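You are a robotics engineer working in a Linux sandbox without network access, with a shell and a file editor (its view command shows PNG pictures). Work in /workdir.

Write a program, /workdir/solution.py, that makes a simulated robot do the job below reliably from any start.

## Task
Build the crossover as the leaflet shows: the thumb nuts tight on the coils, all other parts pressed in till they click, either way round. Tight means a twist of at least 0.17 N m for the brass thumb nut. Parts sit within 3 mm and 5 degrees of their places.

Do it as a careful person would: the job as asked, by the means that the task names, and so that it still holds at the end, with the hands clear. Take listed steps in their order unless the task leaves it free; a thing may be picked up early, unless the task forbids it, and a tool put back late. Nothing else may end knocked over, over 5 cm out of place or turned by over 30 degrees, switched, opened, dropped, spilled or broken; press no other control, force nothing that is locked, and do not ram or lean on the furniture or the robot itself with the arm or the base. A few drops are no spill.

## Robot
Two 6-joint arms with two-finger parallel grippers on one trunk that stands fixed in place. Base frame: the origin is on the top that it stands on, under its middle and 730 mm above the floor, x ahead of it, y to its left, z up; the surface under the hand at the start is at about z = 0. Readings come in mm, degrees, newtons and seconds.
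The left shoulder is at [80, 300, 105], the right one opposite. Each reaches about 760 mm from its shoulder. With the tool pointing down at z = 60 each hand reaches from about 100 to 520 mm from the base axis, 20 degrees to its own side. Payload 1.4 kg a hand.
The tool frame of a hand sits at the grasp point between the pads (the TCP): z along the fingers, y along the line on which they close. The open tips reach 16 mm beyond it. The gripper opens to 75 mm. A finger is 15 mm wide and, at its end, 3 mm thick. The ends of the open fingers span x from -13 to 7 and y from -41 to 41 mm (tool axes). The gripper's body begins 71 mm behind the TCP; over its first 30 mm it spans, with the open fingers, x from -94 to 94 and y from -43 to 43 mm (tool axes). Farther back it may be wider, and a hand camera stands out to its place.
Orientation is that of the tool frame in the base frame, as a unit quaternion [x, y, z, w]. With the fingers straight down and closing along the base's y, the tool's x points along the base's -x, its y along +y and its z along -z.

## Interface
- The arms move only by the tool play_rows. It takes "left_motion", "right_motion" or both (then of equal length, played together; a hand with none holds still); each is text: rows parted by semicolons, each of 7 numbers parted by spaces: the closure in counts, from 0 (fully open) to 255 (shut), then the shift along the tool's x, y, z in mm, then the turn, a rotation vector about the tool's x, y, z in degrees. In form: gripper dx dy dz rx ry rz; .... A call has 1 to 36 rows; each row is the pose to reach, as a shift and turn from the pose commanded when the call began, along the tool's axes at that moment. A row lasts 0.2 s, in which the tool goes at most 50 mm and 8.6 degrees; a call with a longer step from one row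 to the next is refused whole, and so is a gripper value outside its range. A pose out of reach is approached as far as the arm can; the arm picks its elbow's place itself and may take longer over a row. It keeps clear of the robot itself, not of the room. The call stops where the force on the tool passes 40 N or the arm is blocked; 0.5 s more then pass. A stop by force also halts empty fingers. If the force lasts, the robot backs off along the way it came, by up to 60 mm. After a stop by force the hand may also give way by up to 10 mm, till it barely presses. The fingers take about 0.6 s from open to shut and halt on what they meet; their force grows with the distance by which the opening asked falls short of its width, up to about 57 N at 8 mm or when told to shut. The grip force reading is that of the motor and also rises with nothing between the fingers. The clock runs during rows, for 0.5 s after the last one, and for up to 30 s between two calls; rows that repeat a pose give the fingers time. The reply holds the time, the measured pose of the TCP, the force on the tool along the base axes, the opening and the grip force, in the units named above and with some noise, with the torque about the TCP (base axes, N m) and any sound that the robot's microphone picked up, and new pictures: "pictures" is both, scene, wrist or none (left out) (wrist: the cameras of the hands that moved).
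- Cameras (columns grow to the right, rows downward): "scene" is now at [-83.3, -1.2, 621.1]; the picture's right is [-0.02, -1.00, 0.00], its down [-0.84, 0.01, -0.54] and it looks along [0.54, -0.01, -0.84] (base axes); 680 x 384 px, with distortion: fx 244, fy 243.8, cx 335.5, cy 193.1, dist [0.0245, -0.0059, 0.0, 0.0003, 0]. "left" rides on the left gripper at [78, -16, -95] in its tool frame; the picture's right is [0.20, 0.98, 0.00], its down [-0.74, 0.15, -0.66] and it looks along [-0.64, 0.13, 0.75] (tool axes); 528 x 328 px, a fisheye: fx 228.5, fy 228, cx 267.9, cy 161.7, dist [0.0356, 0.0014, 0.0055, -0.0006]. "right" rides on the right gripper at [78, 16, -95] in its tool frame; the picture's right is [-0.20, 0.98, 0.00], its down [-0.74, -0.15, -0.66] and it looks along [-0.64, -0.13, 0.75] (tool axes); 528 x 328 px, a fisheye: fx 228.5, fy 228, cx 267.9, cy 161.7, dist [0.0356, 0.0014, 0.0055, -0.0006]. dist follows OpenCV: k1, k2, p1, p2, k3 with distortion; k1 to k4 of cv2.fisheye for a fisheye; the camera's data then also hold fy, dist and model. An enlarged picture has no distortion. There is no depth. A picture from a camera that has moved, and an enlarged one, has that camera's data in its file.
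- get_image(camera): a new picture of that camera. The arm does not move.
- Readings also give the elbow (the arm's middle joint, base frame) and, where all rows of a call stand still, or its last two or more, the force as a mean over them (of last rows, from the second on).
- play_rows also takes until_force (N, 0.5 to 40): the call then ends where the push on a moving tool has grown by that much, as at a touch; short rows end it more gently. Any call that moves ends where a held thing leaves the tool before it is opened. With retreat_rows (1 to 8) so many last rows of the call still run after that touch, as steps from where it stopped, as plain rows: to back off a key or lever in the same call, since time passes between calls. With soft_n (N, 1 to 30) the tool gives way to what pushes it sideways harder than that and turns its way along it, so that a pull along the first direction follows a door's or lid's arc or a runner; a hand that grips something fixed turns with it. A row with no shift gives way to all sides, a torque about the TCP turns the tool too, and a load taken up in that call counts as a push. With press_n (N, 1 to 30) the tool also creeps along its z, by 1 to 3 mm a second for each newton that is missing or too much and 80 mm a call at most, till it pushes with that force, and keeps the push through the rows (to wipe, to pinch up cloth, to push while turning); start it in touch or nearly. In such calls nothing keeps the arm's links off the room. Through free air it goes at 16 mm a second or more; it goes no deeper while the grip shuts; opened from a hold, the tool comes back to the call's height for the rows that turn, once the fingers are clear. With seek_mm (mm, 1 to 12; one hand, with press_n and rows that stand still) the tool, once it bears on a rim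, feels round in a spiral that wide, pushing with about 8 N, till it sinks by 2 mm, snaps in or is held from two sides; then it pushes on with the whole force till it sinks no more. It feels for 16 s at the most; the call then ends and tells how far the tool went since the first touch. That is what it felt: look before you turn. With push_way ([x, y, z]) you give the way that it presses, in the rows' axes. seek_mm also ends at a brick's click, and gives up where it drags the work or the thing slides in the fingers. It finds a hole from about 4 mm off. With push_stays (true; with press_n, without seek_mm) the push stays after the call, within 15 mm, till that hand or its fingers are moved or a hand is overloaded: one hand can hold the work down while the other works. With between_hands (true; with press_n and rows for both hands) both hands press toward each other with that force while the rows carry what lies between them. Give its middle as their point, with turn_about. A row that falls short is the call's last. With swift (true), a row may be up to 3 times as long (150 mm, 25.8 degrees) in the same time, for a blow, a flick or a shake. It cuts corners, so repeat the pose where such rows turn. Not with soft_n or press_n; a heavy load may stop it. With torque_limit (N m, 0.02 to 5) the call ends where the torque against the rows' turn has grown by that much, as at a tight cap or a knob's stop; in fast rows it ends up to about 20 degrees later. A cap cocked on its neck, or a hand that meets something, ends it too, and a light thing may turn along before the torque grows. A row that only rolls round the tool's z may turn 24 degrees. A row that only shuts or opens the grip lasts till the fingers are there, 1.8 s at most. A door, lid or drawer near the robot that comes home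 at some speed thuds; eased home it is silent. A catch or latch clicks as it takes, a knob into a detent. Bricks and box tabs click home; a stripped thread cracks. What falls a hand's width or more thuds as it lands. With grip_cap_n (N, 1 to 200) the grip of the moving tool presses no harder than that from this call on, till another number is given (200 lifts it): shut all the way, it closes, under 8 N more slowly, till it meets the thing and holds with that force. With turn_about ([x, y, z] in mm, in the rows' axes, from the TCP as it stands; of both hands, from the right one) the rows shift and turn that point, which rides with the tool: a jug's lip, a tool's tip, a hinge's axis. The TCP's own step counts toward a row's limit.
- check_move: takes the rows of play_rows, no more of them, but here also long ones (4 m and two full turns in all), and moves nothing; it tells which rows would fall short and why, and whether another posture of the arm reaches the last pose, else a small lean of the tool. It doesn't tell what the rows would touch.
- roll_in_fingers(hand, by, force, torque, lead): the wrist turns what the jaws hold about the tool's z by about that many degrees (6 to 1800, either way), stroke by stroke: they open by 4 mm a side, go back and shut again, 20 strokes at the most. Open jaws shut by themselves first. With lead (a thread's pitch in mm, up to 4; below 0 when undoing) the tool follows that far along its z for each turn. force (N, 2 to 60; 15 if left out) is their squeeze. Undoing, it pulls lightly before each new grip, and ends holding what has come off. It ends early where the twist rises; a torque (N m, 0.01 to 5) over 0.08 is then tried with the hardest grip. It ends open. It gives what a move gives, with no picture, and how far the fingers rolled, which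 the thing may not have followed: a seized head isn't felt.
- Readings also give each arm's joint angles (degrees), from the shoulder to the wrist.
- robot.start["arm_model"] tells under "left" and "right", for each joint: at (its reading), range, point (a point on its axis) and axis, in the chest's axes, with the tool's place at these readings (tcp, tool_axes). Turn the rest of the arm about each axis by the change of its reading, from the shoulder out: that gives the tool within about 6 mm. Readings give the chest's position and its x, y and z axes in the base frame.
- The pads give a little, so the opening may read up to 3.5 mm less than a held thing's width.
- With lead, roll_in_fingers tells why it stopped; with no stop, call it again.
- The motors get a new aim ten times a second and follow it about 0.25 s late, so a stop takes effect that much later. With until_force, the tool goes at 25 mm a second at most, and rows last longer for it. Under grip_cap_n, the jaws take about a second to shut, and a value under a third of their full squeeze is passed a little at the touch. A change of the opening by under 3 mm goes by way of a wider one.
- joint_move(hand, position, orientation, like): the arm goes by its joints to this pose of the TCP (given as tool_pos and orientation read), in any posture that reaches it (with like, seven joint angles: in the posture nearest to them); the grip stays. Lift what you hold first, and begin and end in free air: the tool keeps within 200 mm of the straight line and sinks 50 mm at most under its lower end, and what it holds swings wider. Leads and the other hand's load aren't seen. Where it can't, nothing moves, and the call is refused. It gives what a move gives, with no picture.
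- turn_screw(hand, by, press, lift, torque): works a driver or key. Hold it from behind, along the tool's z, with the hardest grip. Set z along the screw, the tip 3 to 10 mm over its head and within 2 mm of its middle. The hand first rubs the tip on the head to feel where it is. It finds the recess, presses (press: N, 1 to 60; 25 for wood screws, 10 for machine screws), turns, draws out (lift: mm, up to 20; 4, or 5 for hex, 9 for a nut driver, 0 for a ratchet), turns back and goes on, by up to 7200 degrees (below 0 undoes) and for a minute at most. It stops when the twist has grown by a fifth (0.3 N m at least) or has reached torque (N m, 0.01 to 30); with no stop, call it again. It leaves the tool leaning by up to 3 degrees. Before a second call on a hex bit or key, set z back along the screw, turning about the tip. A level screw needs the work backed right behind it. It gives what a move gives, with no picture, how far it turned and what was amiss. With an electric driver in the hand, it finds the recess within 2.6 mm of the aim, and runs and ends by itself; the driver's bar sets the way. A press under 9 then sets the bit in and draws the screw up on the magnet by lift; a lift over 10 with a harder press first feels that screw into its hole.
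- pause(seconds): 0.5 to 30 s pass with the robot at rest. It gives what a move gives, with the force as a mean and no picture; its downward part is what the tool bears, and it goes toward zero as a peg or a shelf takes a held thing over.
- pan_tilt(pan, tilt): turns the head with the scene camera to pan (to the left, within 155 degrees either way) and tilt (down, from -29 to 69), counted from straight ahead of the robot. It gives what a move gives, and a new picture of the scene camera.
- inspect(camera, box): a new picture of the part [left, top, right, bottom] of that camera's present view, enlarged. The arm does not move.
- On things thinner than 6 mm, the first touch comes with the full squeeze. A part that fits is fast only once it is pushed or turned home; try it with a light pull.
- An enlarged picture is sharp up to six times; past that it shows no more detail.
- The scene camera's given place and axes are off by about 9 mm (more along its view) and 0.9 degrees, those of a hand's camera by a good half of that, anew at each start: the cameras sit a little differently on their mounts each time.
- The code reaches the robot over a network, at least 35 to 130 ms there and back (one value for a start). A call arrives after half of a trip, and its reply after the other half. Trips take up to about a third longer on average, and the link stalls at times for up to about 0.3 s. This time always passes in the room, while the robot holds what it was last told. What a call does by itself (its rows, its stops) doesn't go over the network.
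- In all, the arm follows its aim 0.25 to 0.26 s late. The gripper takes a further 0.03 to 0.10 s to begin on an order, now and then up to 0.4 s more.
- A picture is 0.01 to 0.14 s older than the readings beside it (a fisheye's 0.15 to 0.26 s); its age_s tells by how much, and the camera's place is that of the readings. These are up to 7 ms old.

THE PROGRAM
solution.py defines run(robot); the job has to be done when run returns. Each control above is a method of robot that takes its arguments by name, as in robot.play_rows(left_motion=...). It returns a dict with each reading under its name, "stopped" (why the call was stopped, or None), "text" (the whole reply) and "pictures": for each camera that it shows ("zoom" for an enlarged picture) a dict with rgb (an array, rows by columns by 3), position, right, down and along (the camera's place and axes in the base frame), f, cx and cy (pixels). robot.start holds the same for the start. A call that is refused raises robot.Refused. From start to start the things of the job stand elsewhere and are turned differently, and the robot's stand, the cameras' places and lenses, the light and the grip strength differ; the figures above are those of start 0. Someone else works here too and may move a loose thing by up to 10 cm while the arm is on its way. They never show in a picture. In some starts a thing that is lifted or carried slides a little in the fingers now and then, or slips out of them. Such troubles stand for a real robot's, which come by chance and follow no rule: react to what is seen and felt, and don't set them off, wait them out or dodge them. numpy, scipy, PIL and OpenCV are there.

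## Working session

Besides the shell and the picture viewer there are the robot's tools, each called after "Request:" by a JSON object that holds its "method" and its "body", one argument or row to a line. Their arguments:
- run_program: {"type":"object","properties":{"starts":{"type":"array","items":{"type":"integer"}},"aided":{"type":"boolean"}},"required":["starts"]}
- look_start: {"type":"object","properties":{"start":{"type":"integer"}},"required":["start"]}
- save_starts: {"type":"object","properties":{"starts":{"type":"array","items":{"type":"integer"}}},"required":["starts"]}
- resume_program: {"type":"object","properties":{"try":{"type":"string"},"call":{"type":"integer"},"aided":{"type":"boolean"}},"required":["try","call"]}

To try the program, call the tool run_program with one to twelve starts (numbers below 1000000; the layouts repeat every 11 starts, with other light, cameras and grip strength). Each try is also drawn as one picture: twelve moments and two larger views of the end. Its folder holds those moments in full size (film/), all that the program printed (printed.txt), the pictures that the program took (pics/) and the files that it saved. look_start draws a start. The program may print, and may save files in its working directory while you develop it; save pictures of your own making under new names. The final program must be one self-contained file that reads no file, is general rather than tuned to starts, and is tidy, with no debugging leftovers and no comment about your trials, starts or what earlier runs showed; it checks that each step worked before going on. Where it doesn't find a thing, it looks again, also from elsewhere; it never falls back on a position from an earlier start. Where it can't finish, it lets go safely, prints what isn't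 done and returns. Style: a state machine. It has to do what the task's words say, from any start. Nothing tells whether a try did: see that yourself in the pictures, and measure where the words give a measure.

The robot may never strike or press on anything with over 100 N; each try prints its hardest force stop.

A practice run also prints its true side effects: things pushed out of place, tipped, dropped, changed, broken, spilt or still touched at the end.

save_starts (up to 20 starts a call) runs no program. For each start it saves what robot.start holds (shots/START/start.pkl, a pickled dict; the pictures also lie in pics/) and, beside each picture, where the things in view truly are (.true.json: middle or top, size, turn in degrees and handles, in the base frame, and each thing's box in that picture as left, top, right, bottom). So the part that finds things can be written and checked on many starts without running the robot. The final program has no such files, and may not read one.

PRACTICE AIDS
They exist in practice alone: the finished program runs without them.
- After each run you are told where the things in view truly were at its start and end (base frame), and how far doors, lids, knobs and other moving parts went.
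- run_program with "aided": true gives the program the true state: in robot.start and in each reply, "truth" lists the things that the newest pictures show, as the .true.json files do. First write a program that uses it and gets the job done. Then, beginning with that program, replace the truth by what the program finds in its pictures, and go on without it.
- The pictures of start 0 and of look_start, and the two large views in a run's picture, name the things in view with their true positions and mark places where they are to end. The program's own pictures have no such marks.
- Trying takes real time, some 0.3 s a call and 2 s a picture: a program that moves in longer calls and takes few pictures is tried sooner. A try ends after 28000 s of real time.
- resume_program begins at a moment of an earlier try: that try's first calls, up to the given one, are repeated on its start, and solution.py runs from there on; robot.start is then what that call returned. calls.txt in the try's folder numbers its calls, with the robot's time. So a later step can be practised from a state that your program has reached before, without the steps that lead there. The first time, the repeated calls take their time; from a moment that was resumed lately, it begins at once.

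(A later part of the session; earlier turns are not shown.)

```bash
cd /workdir && cat src/j_job.py | head -520
```

```text
# ----------------------------------------------------------------------------
# The job. Each state does one step, checks it and returns the next state.
# ----------------------------------------------------------------------------

def raised(tool, height):
    """The tool drawn back upwards within the plane of its fingers."""
    return shift(*(height * unit(Z - tool[2, 1] * tool[:3, 1]))) @ tool


class Job:
    MOST_FAILURES = 10
    NUT_PITCH, NUT_TURNS, NUT_OPENING = 1.0, 6.0, 42.0
    NUT_BEARS, NUT_TIGHT = 0.14, 0.32  # twists in N m

    def __init__(self, robot):
        self.robot = robot
        self.head = Head(robot)
        self.arms = [Arm(robot, hand) for hand in HANDS]
        self.fixed = [Body(BOARD, np.eye(4)), Body(GROUND, np.eye(4))]
        self.room = self.planner = None
        self.furniture, self.phantoms = [], []  # phantoms: parts that a closer look did not bear out
        self.loose, self.fitted, self.slack = [], {}, None  # slack: the place of a nut that is yet to be tightened
        self.part = self.place = self.move = None
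        self.held, self.engaged = None, False  # the held part's pose in the tool; whether it is in its socket
        self.counts, self.failed_grasps, self.misses = Counter(), [], []

    def run(self):
        state = self.survey
        while state:
            log(f'[{state.__name__}]', clock(self))  #DEV
            try:
                state = state()
            except (Trouble, self.robot.Refused) as trouble:
                print(f"{state.__name__}: {trouble}")
                log('TROUBLE', trouble)  #DEV
                state = self.after_trouble(state)
        for place in self.todo:
            print(f"Not done: the {place.kind.name} at {place.at} is not fitted.")
        if self.slack:
            print(f"Not done: the thumb nut at {self.slack.at} is not tight.")

    def after_trouble(self, state):
        if state == self.let_go:
            return None
        if state == self.stop:
            return self.let_go
        return self.stop if self.count("failures") > self.MOST_FAILURES else self.recover

    def count(self, name):
        self.counts[name] += 1
        return self.counts[name]

    @property
    def todo(self):
        return [place for place in PLACES if place not in self.fitted]

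    @property
    def arm(self):
        return self.move.arm

    def others(self):
        """All parts but the one at hand."""
        return [part for part in (*self.loose, *self.fitted.values()) if part is not self.part]

    def give_way(self, arm):
        for other in self.arms:
            if other is not arm:
                other.park(self.room)

    def travel(self, arm, tool, opening):
        self.give_way(arm)
        load = np.zeros((0, 3)) if self.held is None else apply(self.held, self.part.kind.points)
        arm.calibration.residual = np.eye(4)
        arm.travel(arm.calibration.joints(tool), self.room, np.vstack([arm.points(opening), load]))

    # -- Seeing with a hand's camera -------------------------------------------

    def surroundings(self, arm, view):
        """What a hand's camera may see besides the board: the ground, the parts and the hand."""
        tool = view.pose @ inverse(arm.calibration.mount)
        carried = [] if self.held is None else [Body(self.part.solids, tool @ self.held)]
        return [*self.fixed[1:], *self.others(), Body(finger_solids(arm.opening) + PALM, tool), *carried]

    def register(self, arm, view, guess, prior, stages):
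        """Correct the pose of a hand's camera by the board's edges."""
        view.pose = inverse(guess) @ view.pose
        for steps in stages:
            fit = fit_pose(view, self.fixed[0], self.surroundings(arm, view), prior, steps, 6)
            view.pose = inverse(fit.pose) @ view.pose
        log('  register', round(fit.support, 2), round(fit.evidence), difference(view.pose, arm.camera, arm.tool[:3, 3]))  #DEV
        keep('board', view, self.fixed[0], self.surroundings(arm, view), fit.support)  #DEV
        return fit.support > 0.47

    def sight_board(self, arm, point):
        """Take a picture of the board round a point and take out what is left of the arm's error there."""
        for radius, reach in ((62, 4.5), (110, 14)):
            view = arm.look(point, radius)
            guess = search_pose(view, [np.eye(4)], BOARD, self.surroundings(arm, view), reach * view.scale(point), 2.5)
            if self.register(arm, view, guess, information(2.5, 0.35, about=point), ((2.5, 1.5), (1.0,))):
                arm.calibration.residual = view.pose @ inverse(arm.camera) @ arm.calibration.residual
                return view
        raise Trouble("the board does not show in the hand's picture")

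    def doubt(self, part):
        """What speaks against a part: that it lies in the furniture, or where it was sought in vain."""
        if any(body.distance(part.position) < 15 for body in self.furniture[1:]):
            return 2.0
        return 0.25 * sum(other.kind is part.kind and norm(other.position - part.position) < 15 for other in self.phantoms)

    def sight_part(self, arm, kind, point, radius, least=0.75):
        """The loose part of this kind that a hand's camera shows near a point, if any."""
        view = arm.look(point, radius)
        scenery = [self.fixed[0], *self.surroundings(arm, view)]
        finder = Finder(view, scenery, point, 1.5)
        spots = finder.spots(kind)
        found = finder.best(kind, [point, *spots[norm((spots - point)[:, :2]) < radius][:2]], least)
        keep('look', view, found[0] if found else None, scenery, bool(found))  #DEV
        for part in found:
            grounded = finder.settle(kind, part.pose, self.fixed)
            log('  size cue', kind.name, (part.pose - grounded)[:3, 3])  #DEV
            part.pose = blend(grounded, part.pose, 0.6)
            return part

    def sight_near(self, arm, view, expected, sway):
        """Fit the part at hand where it is expected or, if that is clearly better, slid or turned in the fingers."""
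        kind, centre = self.part.kind, expected[:3, 3]
        tool = view.pose @ inverse(arm.calibration.mount)
        others = near(view, [*self.fixed, *self.others(), Body(finger_solids(arm.opening), tool)],
                      centre, 2.5 * kind.bound)
        scale = view.scale(centre)
        steps = np.maximum(scale * np.array([0.7, 0.45, 0.25, 0.15]), 0.8)

        def fit(pitches, spread):
            guesses = [nudge(expected, np.r_[0, 0, 0, pitch * tool[:3, 1]], centre) for pitch in pitches]
            start = search_pose(view, guesses or [expected], kind.solids, others,
                                11 * scale * bool(guesses), 0.6 * scale, 1.5 * scale)
            prior = information(1.0, spread, tool[:3, :3])
            return fit_part(view, kind, start, others, prior, steps, 0.7 * scale)

        fits = [fit((), 0.05), fit((0,), 0.05), fit(range(-24, 25, 8), sway)]
        turned = norm(difference(fits[2].pose, expected, centre)[3:])
        if kind.round:  # its outline says little of its lean
            doubt = 18 if turned > 9 else np.inf
        else:
            doubt = -3 if 3 < turned < 12 else 15
        best = fits[np.argmax([fit.evidence / scale for fit in fits] - np.array([0, 5, doubt]))]
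        log('  near', [f'{f.support:.2f}/{f.evidence / scale:.0f}' for f in fits], 'moved', difference(fits[0].pose, expected, centre)[:3] @ tool[:3, :3], 'turned', difference(fits[2].pose, expected, centre)[3:] @ tool[:3, :3], 'SLID' * (best is fits[1]) + 'TURNED' * (best is fits[2]))  #DEV
        keep('held', view, Body(kind.solids, best.pose), others, best.support)  #DEV
        if best.support < 0.4:
            raise Trouble(f"the {kind.name} does not show where it should")
        return best.pose

    def sight_held(self, view, level=None):
        """See how the held part lies in the fingers.

        One picture tells little of its distance. That follows from the height at which it is known to
        stand or, in free air, from the fact that a part which slides goes straight down.
        """
        tool = view.pose @ inverse(self.arm.calibration.mount)
        expected = tool @ self.held
        seen = self.sight_near(self.arm, view, expected, (0.5, 6, 0.5))
        seen = self.plumb(view, seen, expected) if level is None else view.slide(seen, 0, level)
        log('  held', *(difference(seen, expected, expected[:3, 3]).reshape(2, 3)))  #DEV
        self.held = inverse(tool) @ seen

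    @staticmethod
    def plumb(view, seen, model):
        """A pose moved along the line of sight till it is as nearly above or below a model as can be."""
        ray, gap = seen[:3, 3] - view.eye, (model - seen)[:3, 3]
        weighted = ray * (1, 1, 0.01)
        return shift(*(ray * (gap @ weighted) / (ray @ weighted))) @ seen

    def check_grip(self, arm, width):
        if not -4 < arm.opening - width < 2:
            raise Trouble(f"the fingers are {arm.opening:.0f} mm apart on a part {width:.0f} mm wide")

    # -- Finding things --------------------------------------------------------

    def survey(self):
        """Find the loose parts with the scene camera."""
        self.part = None
        self.give_way(None)
        view = self.head.overview(self.count("surveys") - 1)
        if self.room is None:
            self.fixed.append(self.head.leaflet())
            self.furniture = [Body(FURNITURE, np.eye(4)), Body(TRUNK, self.head.base)]
            self.room = Room(self.fixed + self.furniture)
            self.planner = Planner(self.arms, self.room)
        finder = Finder(view, [*self.fixed, *self.fitted.values()], np.zeros(3), 0.1, self.doubt)
        found = finder.find_all([place.kind for place in self.todo], 0.8 - 0.12 * min(self.counts["searches"], 3))
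        for part, earlier in itertools.product(found, self.loose):
            if part.kind is earlier.kind and norm(part.position - earlier.position) < 20:
                part.pose = part.kind.twin(part.pose, earlier.pose)
        self.loose = found
        log('  found', len(self.loose), 'of', len(self.todo), [(p.kind.name, p.position.round().tolist()) for p in self.loose])  #DEV
        keep('scene', view, None, [], True)  #DEV
        self.room.furnish(self.others())
        return self.calibrate

    def viewpoints(self, arm, targets, distance):
        """Poses in free air from which a hand's camera is aimed at one of these points."""
        aim = inverse(shift(z=distance)) @ inverse(arm.calibration.mount)
        tools = np.array([shift(*target) @ spin(z=heading) @ spin(y=180 + pitch) @ spin(x=lean)
                          @ pose(arm.calibration.mount[:3, :3]) @ aim
                          for target in targets for heading in range(0, 360, 20)
                          for pitch in (-10, 12, 34) for lean in (-20, 0, 20)])
        costs = self.planner.rate(arm, tools, FULL_OPENING, 10, least=36)
        return tools[np.isfinite(costs) & (arm.margin(tools) > 12)]

    def calibrate(self):
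        """Calibrate each arm from a few widely different views of the board."""
        for arm in self.arms:
            calibration = arm.calibration
            if len(calibration.samples) >= 7:
                continue
            calibration.base = self.head.base
            side = np.sign((calibration.base @ np.r_[arm.kinematics.base, 1])[1])
            tools = self.viewpoints(arm, [(x, side * y, 0) for x in (-30, 20) for y in (-40, 30, 95)], 235)
            joints = calibration.joints(tools) * (2.5, 1.5, 1.5, 1.5, 1.5, 0.7)
            chosen = [norm(joints - joints.mean(0)).argmin()]
            for _ in range(11):
                chosen.append(norm(joints[:, None] - joints[chosen]).min(1).argmax())
            chosen[1:7] = sorted(chosen[1:7], key=lambda index: joints[index, 5])
            views, mounted = [], False
            for tool in tools[chosen]:
                if len(calibration.samples) < 7:
                    self.travel(arm, tool, FULL_OPENING)
                    views.append(arm.look(apply(arm.camera, (0, -12, 235)), 160))
                    mounted |= arm.find_mount(views)
                    self.add_sample(arm, views[-1])
            arm.light = np.median([view.light_on_mat([self.fixed[0], *self.surroundings(arm, view)]) for view in views], 0)
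            log('  values', arm.hand, step_of(calibration.mount), '\n', calibration.values)  #DEV
            if len(calibration.samples) < 7 or not mounted:
                calibration.samples = []
                raise Trouble(f"the {arm.hand} hand's camera does not show the board and the fingers")
        return self.choose

    def add_sample(self, arm, view):
        view.pose = arm.camera
        guesses = [nudge(np.eye(4), np.r_[0, 0, 0, angle * view.pose[:3, 2]], view.eye) for angle in (-4, 0, 4)]
        guess = search_pose(view, guesses, BOARD, self.surroundings(arm, view), 45 if arm.calibration.samples else 84, 3)
        if self.register(arm, view, guess, information(20, 3), ((3, 3, 2), (1.3, 0.8))):
            arm.calibration.add(arm.joints, arm.play, view.pose)

    def search(self):
        """Look for a missing part from elsewhere: with the head turned, then with the hands' cameras."""
        searches, kind = self.count("searches"), self.todo[0].kind
        if searches > 4:
            print(f"There is no {kind.name} that a hand can take.")
            return self.stop
        if searches != 3:
            return self.survey
        self.part = None
        for arm, side in zip(self.arms, (1, -1)):
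            for x, y in ((-160, 60), (-130, 300), (20, 320), (170, 280), (140, 80), (0, 60)):
                target = np.array([x, side * y, MAT_TOP])
                tools = self.viewpoints(arm, [target], 270)
                if len(tools):
                    arm.closure = 0.0
                    self.travel(arm, tools[self.planner.rate(arm, tools, FULL_OPENING, 10).argmin()], FULL_OPENING)
                    part = self.sight_part(arm, kind, target, 170, 0.85)
                    if part:
                        self.loose.append(part)
                        return self.choose
        return self.survey

    # -- Picking up ------------------------------------------------------------

    def plan(self, part, stay):
        self.part = part
        self.room.furnish(self.others())
        places = [place for place in self.todo if place.kind is part.kind]
        move, place = self.planner.plan(part, places, self.others(), stay, self.failed_grasps)
        log('  plan', part.kind.name, step_of(part.pose).round(), move and f'{move.arm.hand} {move.width} {move.opening} {step_of(move.tool @ spin(y=180)).round()} cost {move.cost:.1f} {move.final} {step_of(move.target).round()}')  #DEV
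        return move, place

    def choose(self):
        """Of the parts that come next in the leaflet, take one that lies on the board or else the easiest."""
        if self.slack:
            return self.tighten
        if not self.todo:
            return self.verify
        plans = [(*self.plan(part, 0.4), part) for part in self.loose if part.kind is self.todo[0].kind]
        plans = [plan for plan in plans if plan[0]]
        if not plans:
            self.phantoms += [part for part in self.loose if part.kind is self.todo[0].kind]
            return self.search
        self.move, self.place, self.part = min(
            plans, key=lambda plan: (ground_level(plan[2].position) < BOARD_TOP, plan[0].cost))
        self.counts["looks"] = self.counts["regrips"] = 0
        return self.look

    def look(self):
        """Go above the part, find it from close by and plan again."""
        arm, part = self.arm, self.part
        self.room.furnish([part, *self.others()])
        arm.closure = arm.closure_for(self.move.opening)
        above = raised(self.move.tool, Planner.LIFT)
        self.travel(arm, above, self.move.opening)
        seen = (self.sight_part(arm, part.kind, part.position, part.kind.bound + 26)
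                or self.sight_part(arm, part.kind, part.position, 130))
        if not seen:
            self.phantoms.append(part)
            raise Trouble(f"the {part.kind.name} is not where it was")
        log('  seen', round(seen.support, 2), round(seen.colour, 2), seen.position - part.position, 'tilt', round(part.kind.tilt(seen.pose), 1))  #DEV
        moved = norm(seen.position - part.position)
        part.pose = part.kind.twin(seen.pose, part.pose)
        looks = self.count("looks")
        move, place = self.plan(part, 1.5 * looks)
        if move is None or looks > 5:
            raise Trouble(f"there is no grasp for the {part.kind.name}")
        self.move, self.place = move, place
        change = difference(raised(move.tool, Planner.LIFT), above, above[:3, 3])
        return self.grasp if move.arm is arm and moved < 15 and norm(change[3:]) < 32 else self.look

    def grasp(self):
        """Take the part, and see how it lies in the fingers before it leaves the ground."""
        arm, move, part = self.arm, self.move, self.part
        self.failed_grasps.append(move.tool)
        arm.closure = arm.closure_for(move.opening)
        if norm(turn_vector(inverse(arm.goal) @ move.tool)) > 6:
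            arm.glide(raised(move.tool, Planner.LIFT))
        arm.settle(raised(move.tool, part.kind.bound + 4), 1.5)
        arm.settle(move.tool, 1.2, 60)
        arm.grip(0)
        self.check_grip(arm, move.width)
        self.held = inverse(move.tool) @ part.pose
        self.held[[0, 2], 3] = apply(inverse(arm.tool), part.position)[[0, 2]]
        self.sight_held(arm.look(part.position, part.kind.bound + 9), part.position[2])
        arm.glide(raised(arm.goal, Planner.LIFT))
        self.check_grip(arm, move.width)
        return self.carry if move.final else self.set_down

    def set_down(self):
        """Leave the part on the mat for a new grasp."""
        arm, move, part = self.arm, self.move, self.part
        self.travel(arm, shift(z=Planner.LIFT - 10) @ move.target @ inverse(self.held), move.width)
        self.check_grip(arm, move.width)
        self.sight_held(arm.look(move.target[:3, 3] + (Planner.LIFT - 10) * Z, part.kind.bound + 12))
        self.put(move.target)
        self.failed_grasps.pop()
        if self.count("regrasps") > 5:
            raise Trouble(f"the {part.kind.name} does not come to lie as it should")
        return self.choose

    def put(self, target):
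        """Lower the held part on to the mat and let go of it."""
        arm, tool = self.arm, target @ inverse(self.held)
        arm.settle(shift(z=6) @ tool, 2.0)
        arm.glide(shift(z=-0.5) @ tool, 25, free=False)
        arm.grip(self.move.width + Planner.WIDE)
        self.held = None
        self.part.pose = self.part.kind.levelled(target, MAT_TOP)
        arm.glide(raised(tool, Planner.LIFT))

    # -- Fitting ---------------------------------------------------------------

    def height(self):
        """How far the held part is above its place."""
        return (self.arm.tool @ self.held)[2, 3] - self.place.pose[2, 3]

    def seat(self, height=0.0, aside=(0, 0)):
        """The tool's pose that has the held part so far above and beside its place."""
        return shift(*aside, height) @ self.move.target @ inverse(self.held)

    def offset(self):
        """How far the foot of the held part is beside its place."""
        foot = (0, 0, -np.sign(self.move.target[2, 2]) * self.part.kind.size[2] / 2)
        return (apply(self.arm.tool @ self.held, foot) - apply(self.move.target, foot))[:2]

    def sight_place(self, level=None):
        """See the board and the held part in one picture."""
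        self.check_grip(self.arm, self.move.width)
        view = self.sight_board(self.arm, (self.arm.tool @ self.held)[:3, 3] - 6 * Z)
        self.sight_held(view, level)
        return view

    def face_place(self):
        """Turn the part's target the way that leaves the hand most room."""
        arm, move, place = self.arm, self.move, self.place
        targets = place.pose @ place.kind.symmetries
        tools = targets @ inverse(self.held)
        costs = self.planner.rate(arm, tools, move.width + Planner.NARROW, place.hover, least=-3.0, spare=2.0)
        log('  facing', costs.min())  #DEV
        if not np.isfinite(costs.min()):
            raise Trouble(f"the {place.kind.name} can't be fitted the way it lies in the fingers")
        costs += np.nan_to_num(np.abs(arm.calibration.joints(tools) - arm.joints).max(-1)) / 150
        move.target = targets[costs.argmin()]

    def carry(self):
        """Bring the part above its place."""
        self.face_place()
        self.travel(self.arm, self.seat(self.place.hover), self.move.width)
        self.misses, self.arm.clicked = [], False
        return self.align

    def align(self):
        """Hold the part a little above its stud or socket and correct by a picture."""
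        arm, gap = self.arm, self.place.depth + 6
        for _ in range(3):
            before = self.held
            self.sight_place()
            log('  offset', self.offset(), 'height', round(self.height(), 1))  #DEV
            if norm(turn_vector(inverse(before) @ self.held)) > 4:
                if self.count("turns") % 4 == 0:
                    raise Trouble(f"the {self.part.kind.name} keeps turning in the fingers")
                return self.carry
            change = difference(self.seat(gap), arm.tool, arm.tool[:3, 3])
            if norm(change[:3]) < 3 and norm(change[3:]) < 2:
                break
            arm.settle(self.seat(gap), 2.0, 40)
        return self.insert

    def next_aim(self):
        """Where to try: close to the place, but away from the spots at which the part has stayed on the rim."""
        spots = lattice((-3, -3), (3, 3), 0.25)
        sight = unit((self.place.pose - self.arm.camera)[:2, 3])
        belief = np.exp(-0.5 * ((spots @ sight / 1.3) ** 2 + (spots @ (-sight[1], sight[0]) / 0.7) ** 2))
        for miss in self.misses:
            belief *= 1 - 0.8 * np.exp(-0.5 * (norm(spots - miss) / 0.7) ** 2)
        return spots[(np.exp(-0.5 * (norm(spots[:, None] - spots) / 0.9) ** 2) @ belief).argmax()]

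    def insert(self):
        """Lower the part; if it stays on the rim, see where it is and try again."""
        arm, place, aim = self.arm, self.place, self.next_aim()
        if self.misses:
            arm.glide(shift(z=5) @ arm.tool, 40, free=False)
            arm.glide(self.seat(place.depth + 6, aim), 40)
        arm.glide(self.seat(place.depth - 6, aim), 20, push=place.push)
        log('  entered', round(self.height() - place.depth, 1), 'aim', aim, 'offset', self.offset(), arm.clicked)  #DEV
        depth = place.depth if arm.clicked else self.sight_depth()
        if place.fixing == "click" and 1.3 < depth < 3:
            arm.glide(self.seat(place.depth - 6, aim), 20, push=14)
            log('  nudged', round(self.height() - place.depth, 1), arm.clicked)  #DEV
            depth = place.depth if arm.clicked else self.sight_depth()
        if depth >= 3:
            self.engaged = True
            return self.press if place.fixing == "click" else self.lower
        if not self.misses or self.height() > place.depth:
            part, eye = arm.tool @ self.held, arm.camera[:3, 3]
            self.held = inverse(arm.tool) @ along_ray(part, eye, part[:3, 3] - eye, place.pose[2, 3] + place.depth)
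        self.misses.append(self.offset())
        log('  MISS', self.offset())  #DEV
        if len(self.misses) > 11:
            raise Trouble(f"the {place.kind.name} does not go in")
        return self.insert

    def sight_depth(self):
        """How far the part has gone in: by the hand's height and, till the rim has been felt, by the line of sight."""
        view, place = self.sight_place(), self.place
        sighted = (self.plumb(view, self.arm.tool @ self.held, place.pose) - place.pose)[2, 3]
        log('  depth', round(place.depth - sighted, 1), round(place.depth - self.height(), 1), 'offset', self.offset())  #DEV
        return place.depth - (self.height() if self.misses else (self.height() + sighted) / 2)

    def rest(self):
        """How far above its place the part is when the hand lets go."""
        return self.NUT_TURNS * self.NUT_PITCH * (self.place.fixing == "thread")

    def lower(self):
        """Slide a coil down its stud, or a nut down to its thread, easing off where it catches."""
        for _ in range(10):
            before = self.height()
            if before < self.rest() + 1.5:
                break
            self.arm.glide(self.seat(max(self.rest(), before - 10)), 40, push=1.5)
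            log('  lowered', round(self.height() - self.rest(), 1), 'offset', self.offset())  #DEV
            if self.height() < self.rest() + 3:
                break
            if before - self.height() < 3:
                self.arm.glide(self.seat(self.height() + 4), 40, free=False)
        return self.release

    def press(self):
        """Press the held part into its socket."""
        arm = self.arm
        if not arm.clicked:
            arm.glide(self.seat(), 25, push=14)
            log('  pressed', round(self.height(), 1), 'offset', self.offset(), arm.clicked)  #DEV
        arm.glide(self.seat(), 40, push=1.0)
        return self.release

    def release(self):
        """Let go, and see whether the part is in; if it is not, take it again, higher up, and go on."""
        arm, place, kind = self.arm, self.place, self.part.kind
        seated(self)  #DEV
        arm.grip(self.move.width + Planner.NARROW)
        self.held, self.engaged = None, False
        view = self.sight_board(arm, place.pose[:3, 3])
        self.part.pose = expected = shift(z=self.rest()) @ self.move.target
        seen = self.plumb(view, self.sight_near(arm, view, expected, 4), expected)
        miss = difference(kind.twin(seen, expected), expected, expected[:3, 3])
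        log('  home', miss, arm.clicked)  #DEV
        limit = 4.0 if place.fixing == "click" else 2.5
        if not arm.clicked and (norm(miss[:3]) > limit or norm(miss[3:]) > 3 * limit):
            return self.regrip(seen)
        arm.glide(shift(z=kind.size[2] / 2 + 14) @ arm.tool, 80)
        return self.thumb if place.fixing == "click" else self.placed

    def thumb(self):
        """Press on the part's top with the fingertips, which sets it level and clicks it home."""
        arm, kind = self.arm, self.part.kind
        top = self.place.pose[:3, 3] + kind.size[2] / 2 * Z
        tool = pose(arm.goal[:3, :3], top) @ shift(z=-TIP)
        arm.grip(3)
        arm.settle(shift(z=7) @ tool, 1.2, 60)
        for force in (12, 24):
            arm.glide(tool, 25, push=force)
            log('  thumb', force, (arm.tool - tool)[:3, 3], arm.clicked)  #DEV
            if arm.clicked:
                break
        left = (arm.tool - tool)[2, 3]
        arm.glide(shift(z=20) @ tool, 60)
        if arm.clicked:
            return self.placed
        if not kind.two_faced or left > 2.5:
            raise Trouble(f"the {kind.name} does not click")
        print(f"The {kind.name} lies in its place but does not click, so it is taken to be upside down.")
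        self.part.pose = self.part.pose @ spin(x=180)
```

```bash
cd /workdir && sed -n 521,702p src/j_job.py; cat src/h_planner.py
```

```text
        self.rise(arm)
        return self.choose

    def placed(self):
        """Count the part as fitted."""
        self.loose.remove(self.part)
        self.fitted[self.place], self.part = Part(self.place.kind, self.place.pose), None
        self.room.furnish(self.others())
        if self.place.fixing == "thread":
            self.slack = self.place
        return self.tighten if self.slack else self.done

    def regrip(self, seen):
        arm = self.arm
        if self.count("regrips") > 3:
            raise Trouble(f"the {self.part.kind.name} does not go home")
        tips = apply(arm.tool, (0, 0, TIP))[2] - seen[2, 3]
        arm.glide(shift(z=np.clip(self.part.kind.size[2] / 2 - 5 - tips, 0, 4)) @ arm.tool, 40)
        arm.grip(0)
        self.check_grip(arm, self.move.width)
        self.held = inverse(arm.tool) @ seen
        self.sight_place()
        arm.glide(self.seat(self.height() + 2), 40, free=False)
        self.misses = []
        return self.insert

    def tighten(self):
        """Run the nut down stroke by stroke, the last turns slowly, till the twist shows it tight."""
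        place = self.place = self.slack
        self.part = self.fitted[place]
        self.room.furnish(self.others())
        arm, tools = self.planner.stroke(place, self.NUT_OPENING)
        if arm is None:
            raise Trouble("no hand can turn the thumb nut")
        self.room.furnish([self.part, *self.others()])
        arm.closure = arm.closure_for(self.NUT_OPENING)
        self.travel(arm, shift(z=place.hover) @ tools[0], self.NUT_OPENING)
        left = self.turns_left(arm)
        sweep = (len(tools) - 1) * Planner.PITCH_STEP / 360

        def stroke(turns):
            return arm.calibration.joints(shift(z=self.NUT_PITCH * max(turns, 0)) @ tools)

        arm.settle(shift(z=self.NUT_PITCH * left) @ tools[0], 1.0, 60)
        while True:
            arm.grip(0)
            self.check_grip(arm, place.kind.size[0])
            if left - sweep > 1.0:
                arm.twist(stroke(left - 1.5))
            elif self.snug(arm, stroke(left - 1.5)):
                break
            reached = norm(stroke(left) - arm.joints).argmin()
            left -= reached * Planner.PITCH_STEP / 360
            log('  stroke', round(left, 2), 'twist', round(arm.moment[2], 2), 'at', (arm.tool @ inverse(tools[reached]) @ place.pose)[:3, 3] - place.pose[:3, 3], arm.opening)  #DEV
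            if left < -3:
                raise Trouble("the thumb nut does not get tight")
            arm.grip(self.NUT_OPENING)
            arm.twist(stroke(left)[reached::-1])
        arm.unwind()
        arm.grip(self.NUT_OPENING)
        arm.glide(shift(z=place.hover) @ arm.tool, 80)
        if self.turns_left(arm) > 2:
            raise Trouble("the thumb nut is tight before it is down")
        self.slack = self.part = None
        return self.done

    def snug(self, arm, path):
        """Turn the nut slowly along a stroke, and step by step once it bears. Tells whether it is tight."""
        at = 0
        while at < len(path) - 1:
            at += 1
            arm.twist(path[at:at + 1])
            log('  snug', at, round(arm.moment[2], 2))  #DEV
            if arm.moment[2] > self.NUT_TIGHT:
                return True
            if arm.moment[2] < self.NUT_BEARS and at < len(path) - 4:
                arm.twist(path[at + 1:-2], self.NUT_BEARS)
                at = norm(path - arm.joints).argmin()
        return False

    def turns_left(self, arm):
        """How many turns the nut is above its coil, as a picture shows."""
        home = self.place.pose
        view = self.sight_board(arm, home[:3, 3])
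        seen = self.sight_near(arm, view, shift(z=3) @ home, 2)
        log('  nut above', round((self.plumb(view, seen, home) - home)[2, 3], 1))  #DEV
        return (self.plumb(view, seen, home) - home)[2, 3] / self.NUT_PITCH

    def done(self):
        print(f"Fitted: the {self.place.kind.name} at {self.place.at}.")
        self.counts = Counter(checks=self.counts["checks"])
        self.failed_grasps, self.phantoms = [], []
        return self.choose

    # -- Troubles and the end --------------------------------------------------

    def free_hands(self):
        """Put a part that is still held back on the mat, open the fingers and lift the hands."""
        for arm in self.arms:
            if arm.parked:
                continue
            if self.held is not None and not self.engaged and arm.closure > 250 and arm.opening > 4:
                self.put_back()
                continue
            if arm.closure > 250:
                arm.unwind()
                arm.grip(arm.opening + Planner.NARROW + 2)
            self.held, self.engaged = None, False
            self.rise(arm)

    def rise(self, arm):
        """Lift a hand straight up, clear of the tallest things."""
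        height = 85 - apply(arm.tool, (0, 0, TIP))[2]
        for rise in np.arange(height, 3, -10):
            if arm.margin(raised(arm.tool, rise)) > 1:
                arm.glide(raised(arm.tool, rise), 80)
                break

    def put_back(self):
        """Lay the held part on the mat: flat if that can be, else as it is held or with the hand upright."""
        arm, kind = self.arm, self.part.kind
        self.rise(arm)
        lying = pose((arm.tool @ self.held)[:3, :3])
        rests = pose(kind.levelled(lying, 0)[:3, :3]), lying, pose(align(arm.tool[:3, 2], -Z)) @ lying
        for rest, drop in itertools.product(rests, (1, 8)):
            targets = np.array([shift(*spot, MAT_TOP + kind.below(rest) + drop) @ spin(z=angle) @ rest
                                for spot in self.planner.spots(kind, self.others()) for angle in range(0, 360, 30)])
            tools = targets @ inverse(self.held)
            costs = self.planner.rate(arm, tools, self.move.width + Planner.WIDE, Planner.LIFT, least=0.0)
            costs += np.nan_to_num(np.abs(arm.calibration.joints(tools) - arm.joints).max(-1)) / 40
            if np.isfinite(costs.min()):
                self.travel(arm, shift(z=Planner.LIFT - 10) @ tools[costs.argmin()], self.move.width)
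                return self.put(targets[costs.argmin()])
        raise Trouble(f"there is no room to put the {kind.name} down")

    def recover(self):
        """After a trouble, free the hands and look at the table afresh."""
        if self.engaged and self.arm.opening > self.move.width - 4:
            return self.release
        self.free_hands()
        return self.survey

    def verify(self):
        """With the hands clear, see that every part is in its place."""
        self.part = None
        self.give_way(None)
        view, missing = self.head.overview(self.count("checks") - 1), []
        for place, part in self.fitted.items():
            self.part = part
            others = near(view, [*self.fixed, *self.others()], part.position, 2 * part.kind.bound)
            fit = fit_pose(view, part, others, information(1.0, 0.5), (1.3, 0.8), 2.5)
            miss = norm((self.plumb(view, fit.pose, part.pose) - part.pose)[:3, 3])
            log('  verify', part.kind.name, round(fit.support, 2), round(miss, 1))  #DEV
            if fit.support < 0.35 or miss > 5:
                missing.append(place)
        keep('scene', view, None, [], True)  #DEV
        if missing and self.counts["checks"] < 3:
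            return self.verify
        for place in missing:
            del self.fitted[place]
        return self.survey if missing else self.stop

    def stop(self):
        """End with the hands empty and clear of the work."""
        self.free_hands()
        self.give_way(None)

    def let_go(self):
        """Open the fingers, low over the table, where nothing better has worked."""
        for arm in self.arms:
            if arm.closure > 250:
                if self.held is not None and not self.engaged:
                    points = np.vstack([arm.points(FULL_OPENING), apply(self.held, self.part.kind.points)])
                    drop = self.room.clearance(arm.tool[None], points)[1, 0] - 3
                    drops = [drop for drop in np.linspace(drop, 0, 8) if arm.margin(shift(z=-drop) @ arm.tool) > 1]
                    arm.glide(shift(z=-max(drops, default=0)) @ arm.tool, 60)
                arm.grip(arm.opening + Planner.WIDE)
                self.rise(arm)


def run(robot):
    Job(robot).run()


# ----------------------------------------------------------------------------
# Planning grasps. A part that no single grasp takes from where it lies to its
# place is put down on the mat on the way, turned as needed, for a new grasp.
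# ----------------------------------------------------------------------------

@dataclass
class Move:
    """One carry: who grasps the part how, and the pose that it is taken to."""
    arm: Arm
    tool: np.ndarray
    width: float
    opening: float
    target: np.ndarray
    final: bool
    cost: float


class Planner:
    PITCH_STEP = 7.5
    PITCHES = np.arange(-180, 180, PITCH_STEP)
    DEPTHS = np.array([4.5, 3, 1.5, 0, -2])  # of the fingertips beyond the part's middle
    DEPTH_COSTS = np.array([0, 0.1, 0.25, 0.5, 1.5])
    TIPPING_COSTS = {0: 0.0, 1: 0.8, -1: 0.8, 2: 2.5, -2: 2.5}  # for letting go so many pitch steps off level
    REGRASP_COST = 5.0
    WIDE, NARROW = 15.0, 6.0  # what the fingers open beyond a part's width to take it and to leave it
    SQUEEZES = [(WIDE, 2.0, 0.0), (9.0, 1.0, 3.0), (6.0, -1.5, 12.0)]  # spare opening, least clearance, cost
    LIFT = 50.0
    SPOTS = [(x, y) for x, ys in ((-126, (-55, 20, -130, 100, -210)), (-40, (230, -230)), (60, (230, -230)),
                                  (126, (-55, 40, -150)), (-100, (300, -300))) for y in ys]

    def __init__(self, arms, room):
        self.arms, self.room = arms, room

    @classmethod
    @functools.cache
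    def grasps(cls, kind):
        """The widths across which a part can be held, and tool poses in its frame by width, pitch and depth."""
        middle = shift(z=kind.handle)
        frames = [(kind.size[1], middle), (kind.size[0], middle @ spin(z=90)), (kind.size[2], spin(x=90))]
        widths, frames = zip(*frames[::1 + kind.round])
        return widths, np.array([[[frame @ spin(y=180 + pitch) @ shift(z=depth - TIP) for depth in cls.DEPTHS]
                                  for pitch in cls.PITCHES] for frame in frames])

    def rate(self, arm, tools, opening, lift, exact=False, least=2.0, spare=6.0):
        """The cost of having the hand at each of these poses and lifting it from there; infinite where it can't.

        Exact work asks for an upright hand and a view that is neither flat nor plumb. least is the clearance that the hand needs,
        spare the angle that its joints must keep from their limits.
        """
        costs = np.full(tools.shape[:-2], np.inf)
        sight = -tools[..., 2, :3] @ arm.calibration.mount[:3, 2]
        chosen = (tools[..., 2, 2] < -0.6) & (sight > 0.12)
        if exact:
            chosen &= (tools[..., 2, 2] < -0.83) & (sight > 0.42) & (sight < 0.96)
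        if not chosen.any():
            return costs
        tools = tools[chosen]
        margin = np.minimum(arm.margin(tools), arm.margin(shift(z=lift) @ tools))
        wrists = (tools @ (-40, 0, -140, 1))[:, :2]
        for other in self.arms:
            if other is not arm:
                margin[norm(wrists - other.calibration.tool(other.PARK)[:2, 3]) < 205] = -1
        tight, roomy = np.full((2, len(tools)), -np.inf)
        reachable = margin > spare
        tight[reachable], roomy[reachable] = self.room.clearance(tools[reachable], arm.points(opening))
        tilt, slant, lean = np.degrees([np.arccos(np.minimum(-tools[:, 2, 2], 1)), np.arccos(np.minimum(sight[chosen], 1)),
                                        np.arcsin(np.clip(tools[:, 2, 1], -1, 1))])
        cost = ((tilt / (19 if exact else 32)) ** 2 + (np.maximum(slant - 48, 0) / 16) ** 2 + (lean / 20) ** 2
                + (np.maximum(14 - margin, 0) / 10) ** 2 + np.clip(4 - tight, 0, 2) / 3 + np.clip(3 - roomy, 0, 9) / 6)
        costs[chosen] = np.where(tight >= least, cost, np.inf)
        return costs

    def options(self, kind, matrix, spare, lift, exact=False, least=2.0, stay=0.0):
        """For a part at a pose, the best tool pose and its cost by arm, closing axis, pitch and depth.

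        stay weighs how far the arm would have to go from where it is.
        """
        widths, grasps = self.grasps(kind)
        tools = matrix @ kind.symmetries[:, None, None, None] @ grasps
        costs = np.array([np.stack([self.rate(arm, tools[:, axis], width + spare, lift, exact, least)
                                    for axis, width in enumerate(widths)], 1) for arm in self.arms])
        if stay:
            for arm, cost in zip(self.arms, costs):
                finite = np.isfinite(cost)
                way = np.abs(arm.calibration.joints(tools[finite], rounds=0) - arm.joints).max(-1)
                cost[finite] += stay * np.minimum(np.nan_to_num(way, nan=180) / 30, 1 + 0.5 * arm.parked)
        best = costs.argmin(1)
        return tools[(best, *np.indices(best.shape)[1:])], costs.min(1)

    def spots(self, kind, others):
        """Spots on the mat with room for a part."""
        return [spot for spot in self.SPOTS
                if all(norm(other.position[:2] - spot) > kind.bound + other.kind.bound + 12 for other in others)]

    def plan(self, part, places, others, stay, failures=()):
        """The next move that takes a part towards one of these places, and that place."""
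        kind = part.kind
        tools, takings = map(np.array, zip(*(self.options(kind, part.pose, spare, self.LIFT, least=least, stay=stay)
                                             for spare, least, _ in self.SQUEEZES)))
        takings += np.reshape(self.SQUEEZES, (-1, 1, 1, 1, 1, 3))[..., 2]
        for failed in failures:
            takings += 3 * (np.abs(tools - failed)[..., :3, :3].max((-1, -2)) < 0.3)
        holding = self.DEPTH_COSTS + 1.2 * np.arange(takings.shape[2])[:, None, None]
        taking = takings.min(0) + holding
        goals = np.array([self.options(kind, place.pose, self.NARROW, place.hover, True)[1] for place in places])
        finishing = goals.min(0)
        onward, rests = finishing, []
        if (taking + finishing).min() > self.REGRASP_COST:
            rests = [shift(*spot, MAT_TOP + kind.below(rest)) @ rest
                     for spot in self.spots(kind, others)[:9] for rest in kind.rests(30, kind.reversible)]
            level = np.array([self.options(kind, rest, self.WIDE, self.LIFT)[1] for rest in rests])
            leaving = np.array([np.roll(level, -steps, axis=3) + cost for steps, cost in self.TIPPING_COSTS.items()])
            for _ in range(3):
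                ahead = (level + holding + onward).reshape(len(rests), -1).min(1)
                detours = leaving + self.REGRASP_COST + ahead[:, None, None, None, None]
                onward = np.minimum(finishing, detours.min((0, 1)))
        total = taking + onward
        grasp = np.unravel_index(total.argmin(), total.shape)
        if not np.isfinite(total[grasp]):
            return None, None
        arm, axis, pitch, depth = grasp
        place = places[goals[(slice(None), *grasp)].argmin()]
        squeeze, width = takings[(slice(None), *grasp)].argmin(), self.grasps(kind)[0][axis]
        move = Move(self.arms[arm], tools[(squeeze, *grasp)], width, width + self.SQUEEZES[squeeze][0],
                    place.pose, True, total[grasp])
        if onward[grasp] < finishing[grasp]:
            tipping, rest = np.unravel_index(detours[(..., *grasp)].argmin(), detours.shape[:2])
            pitch = (pitch + list(self.TIPPING_COSTS)[tipping]) % len(self.PITCHES)
            tool = self.options(kind, rests[rest], self.WIDE, self.LIFT)[0][arm, axis, pitch, depth]
            target = tool @ inverse(move.tool) @ part.pose
            move.target, move.final = shift(z=MAT_TOP + kind.below(target) - target[2, 3]) @ target, False
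        return move, place

    def stroke(self, place, opening):
        """The arm and the tool poses for the longest clockwise stroke round a nut's axis."""
        turns = np.array([spin(z=-angle) for angle in np.arange(0, 720, self.PITCH_STEP)])
        best, found = -np.inf, (None, None)
        for arm, pitch in itertools.product(self.arms, np.flatnonzero(np.abs(self.PITCHES) < 25)):
            tools = place.pose @ turns @ self.grasps(place.kind)[1][0, pitch, 0]
            costs = self.rate(arm, tools, opening, place.hover, True)
            runs, count = ndimage.label(np.isfinite(costs))
            for run in (np.flatnonzero(runs == number + 1) for number in range(count)):
                merit = len(run) - 3 * costs[run].mean() - 2 * arm.parked
                if 8 < len(run) <= len(turns) / 2 and merit > best:
                    best, found = merit, (arm, tools[run])
        return found
```

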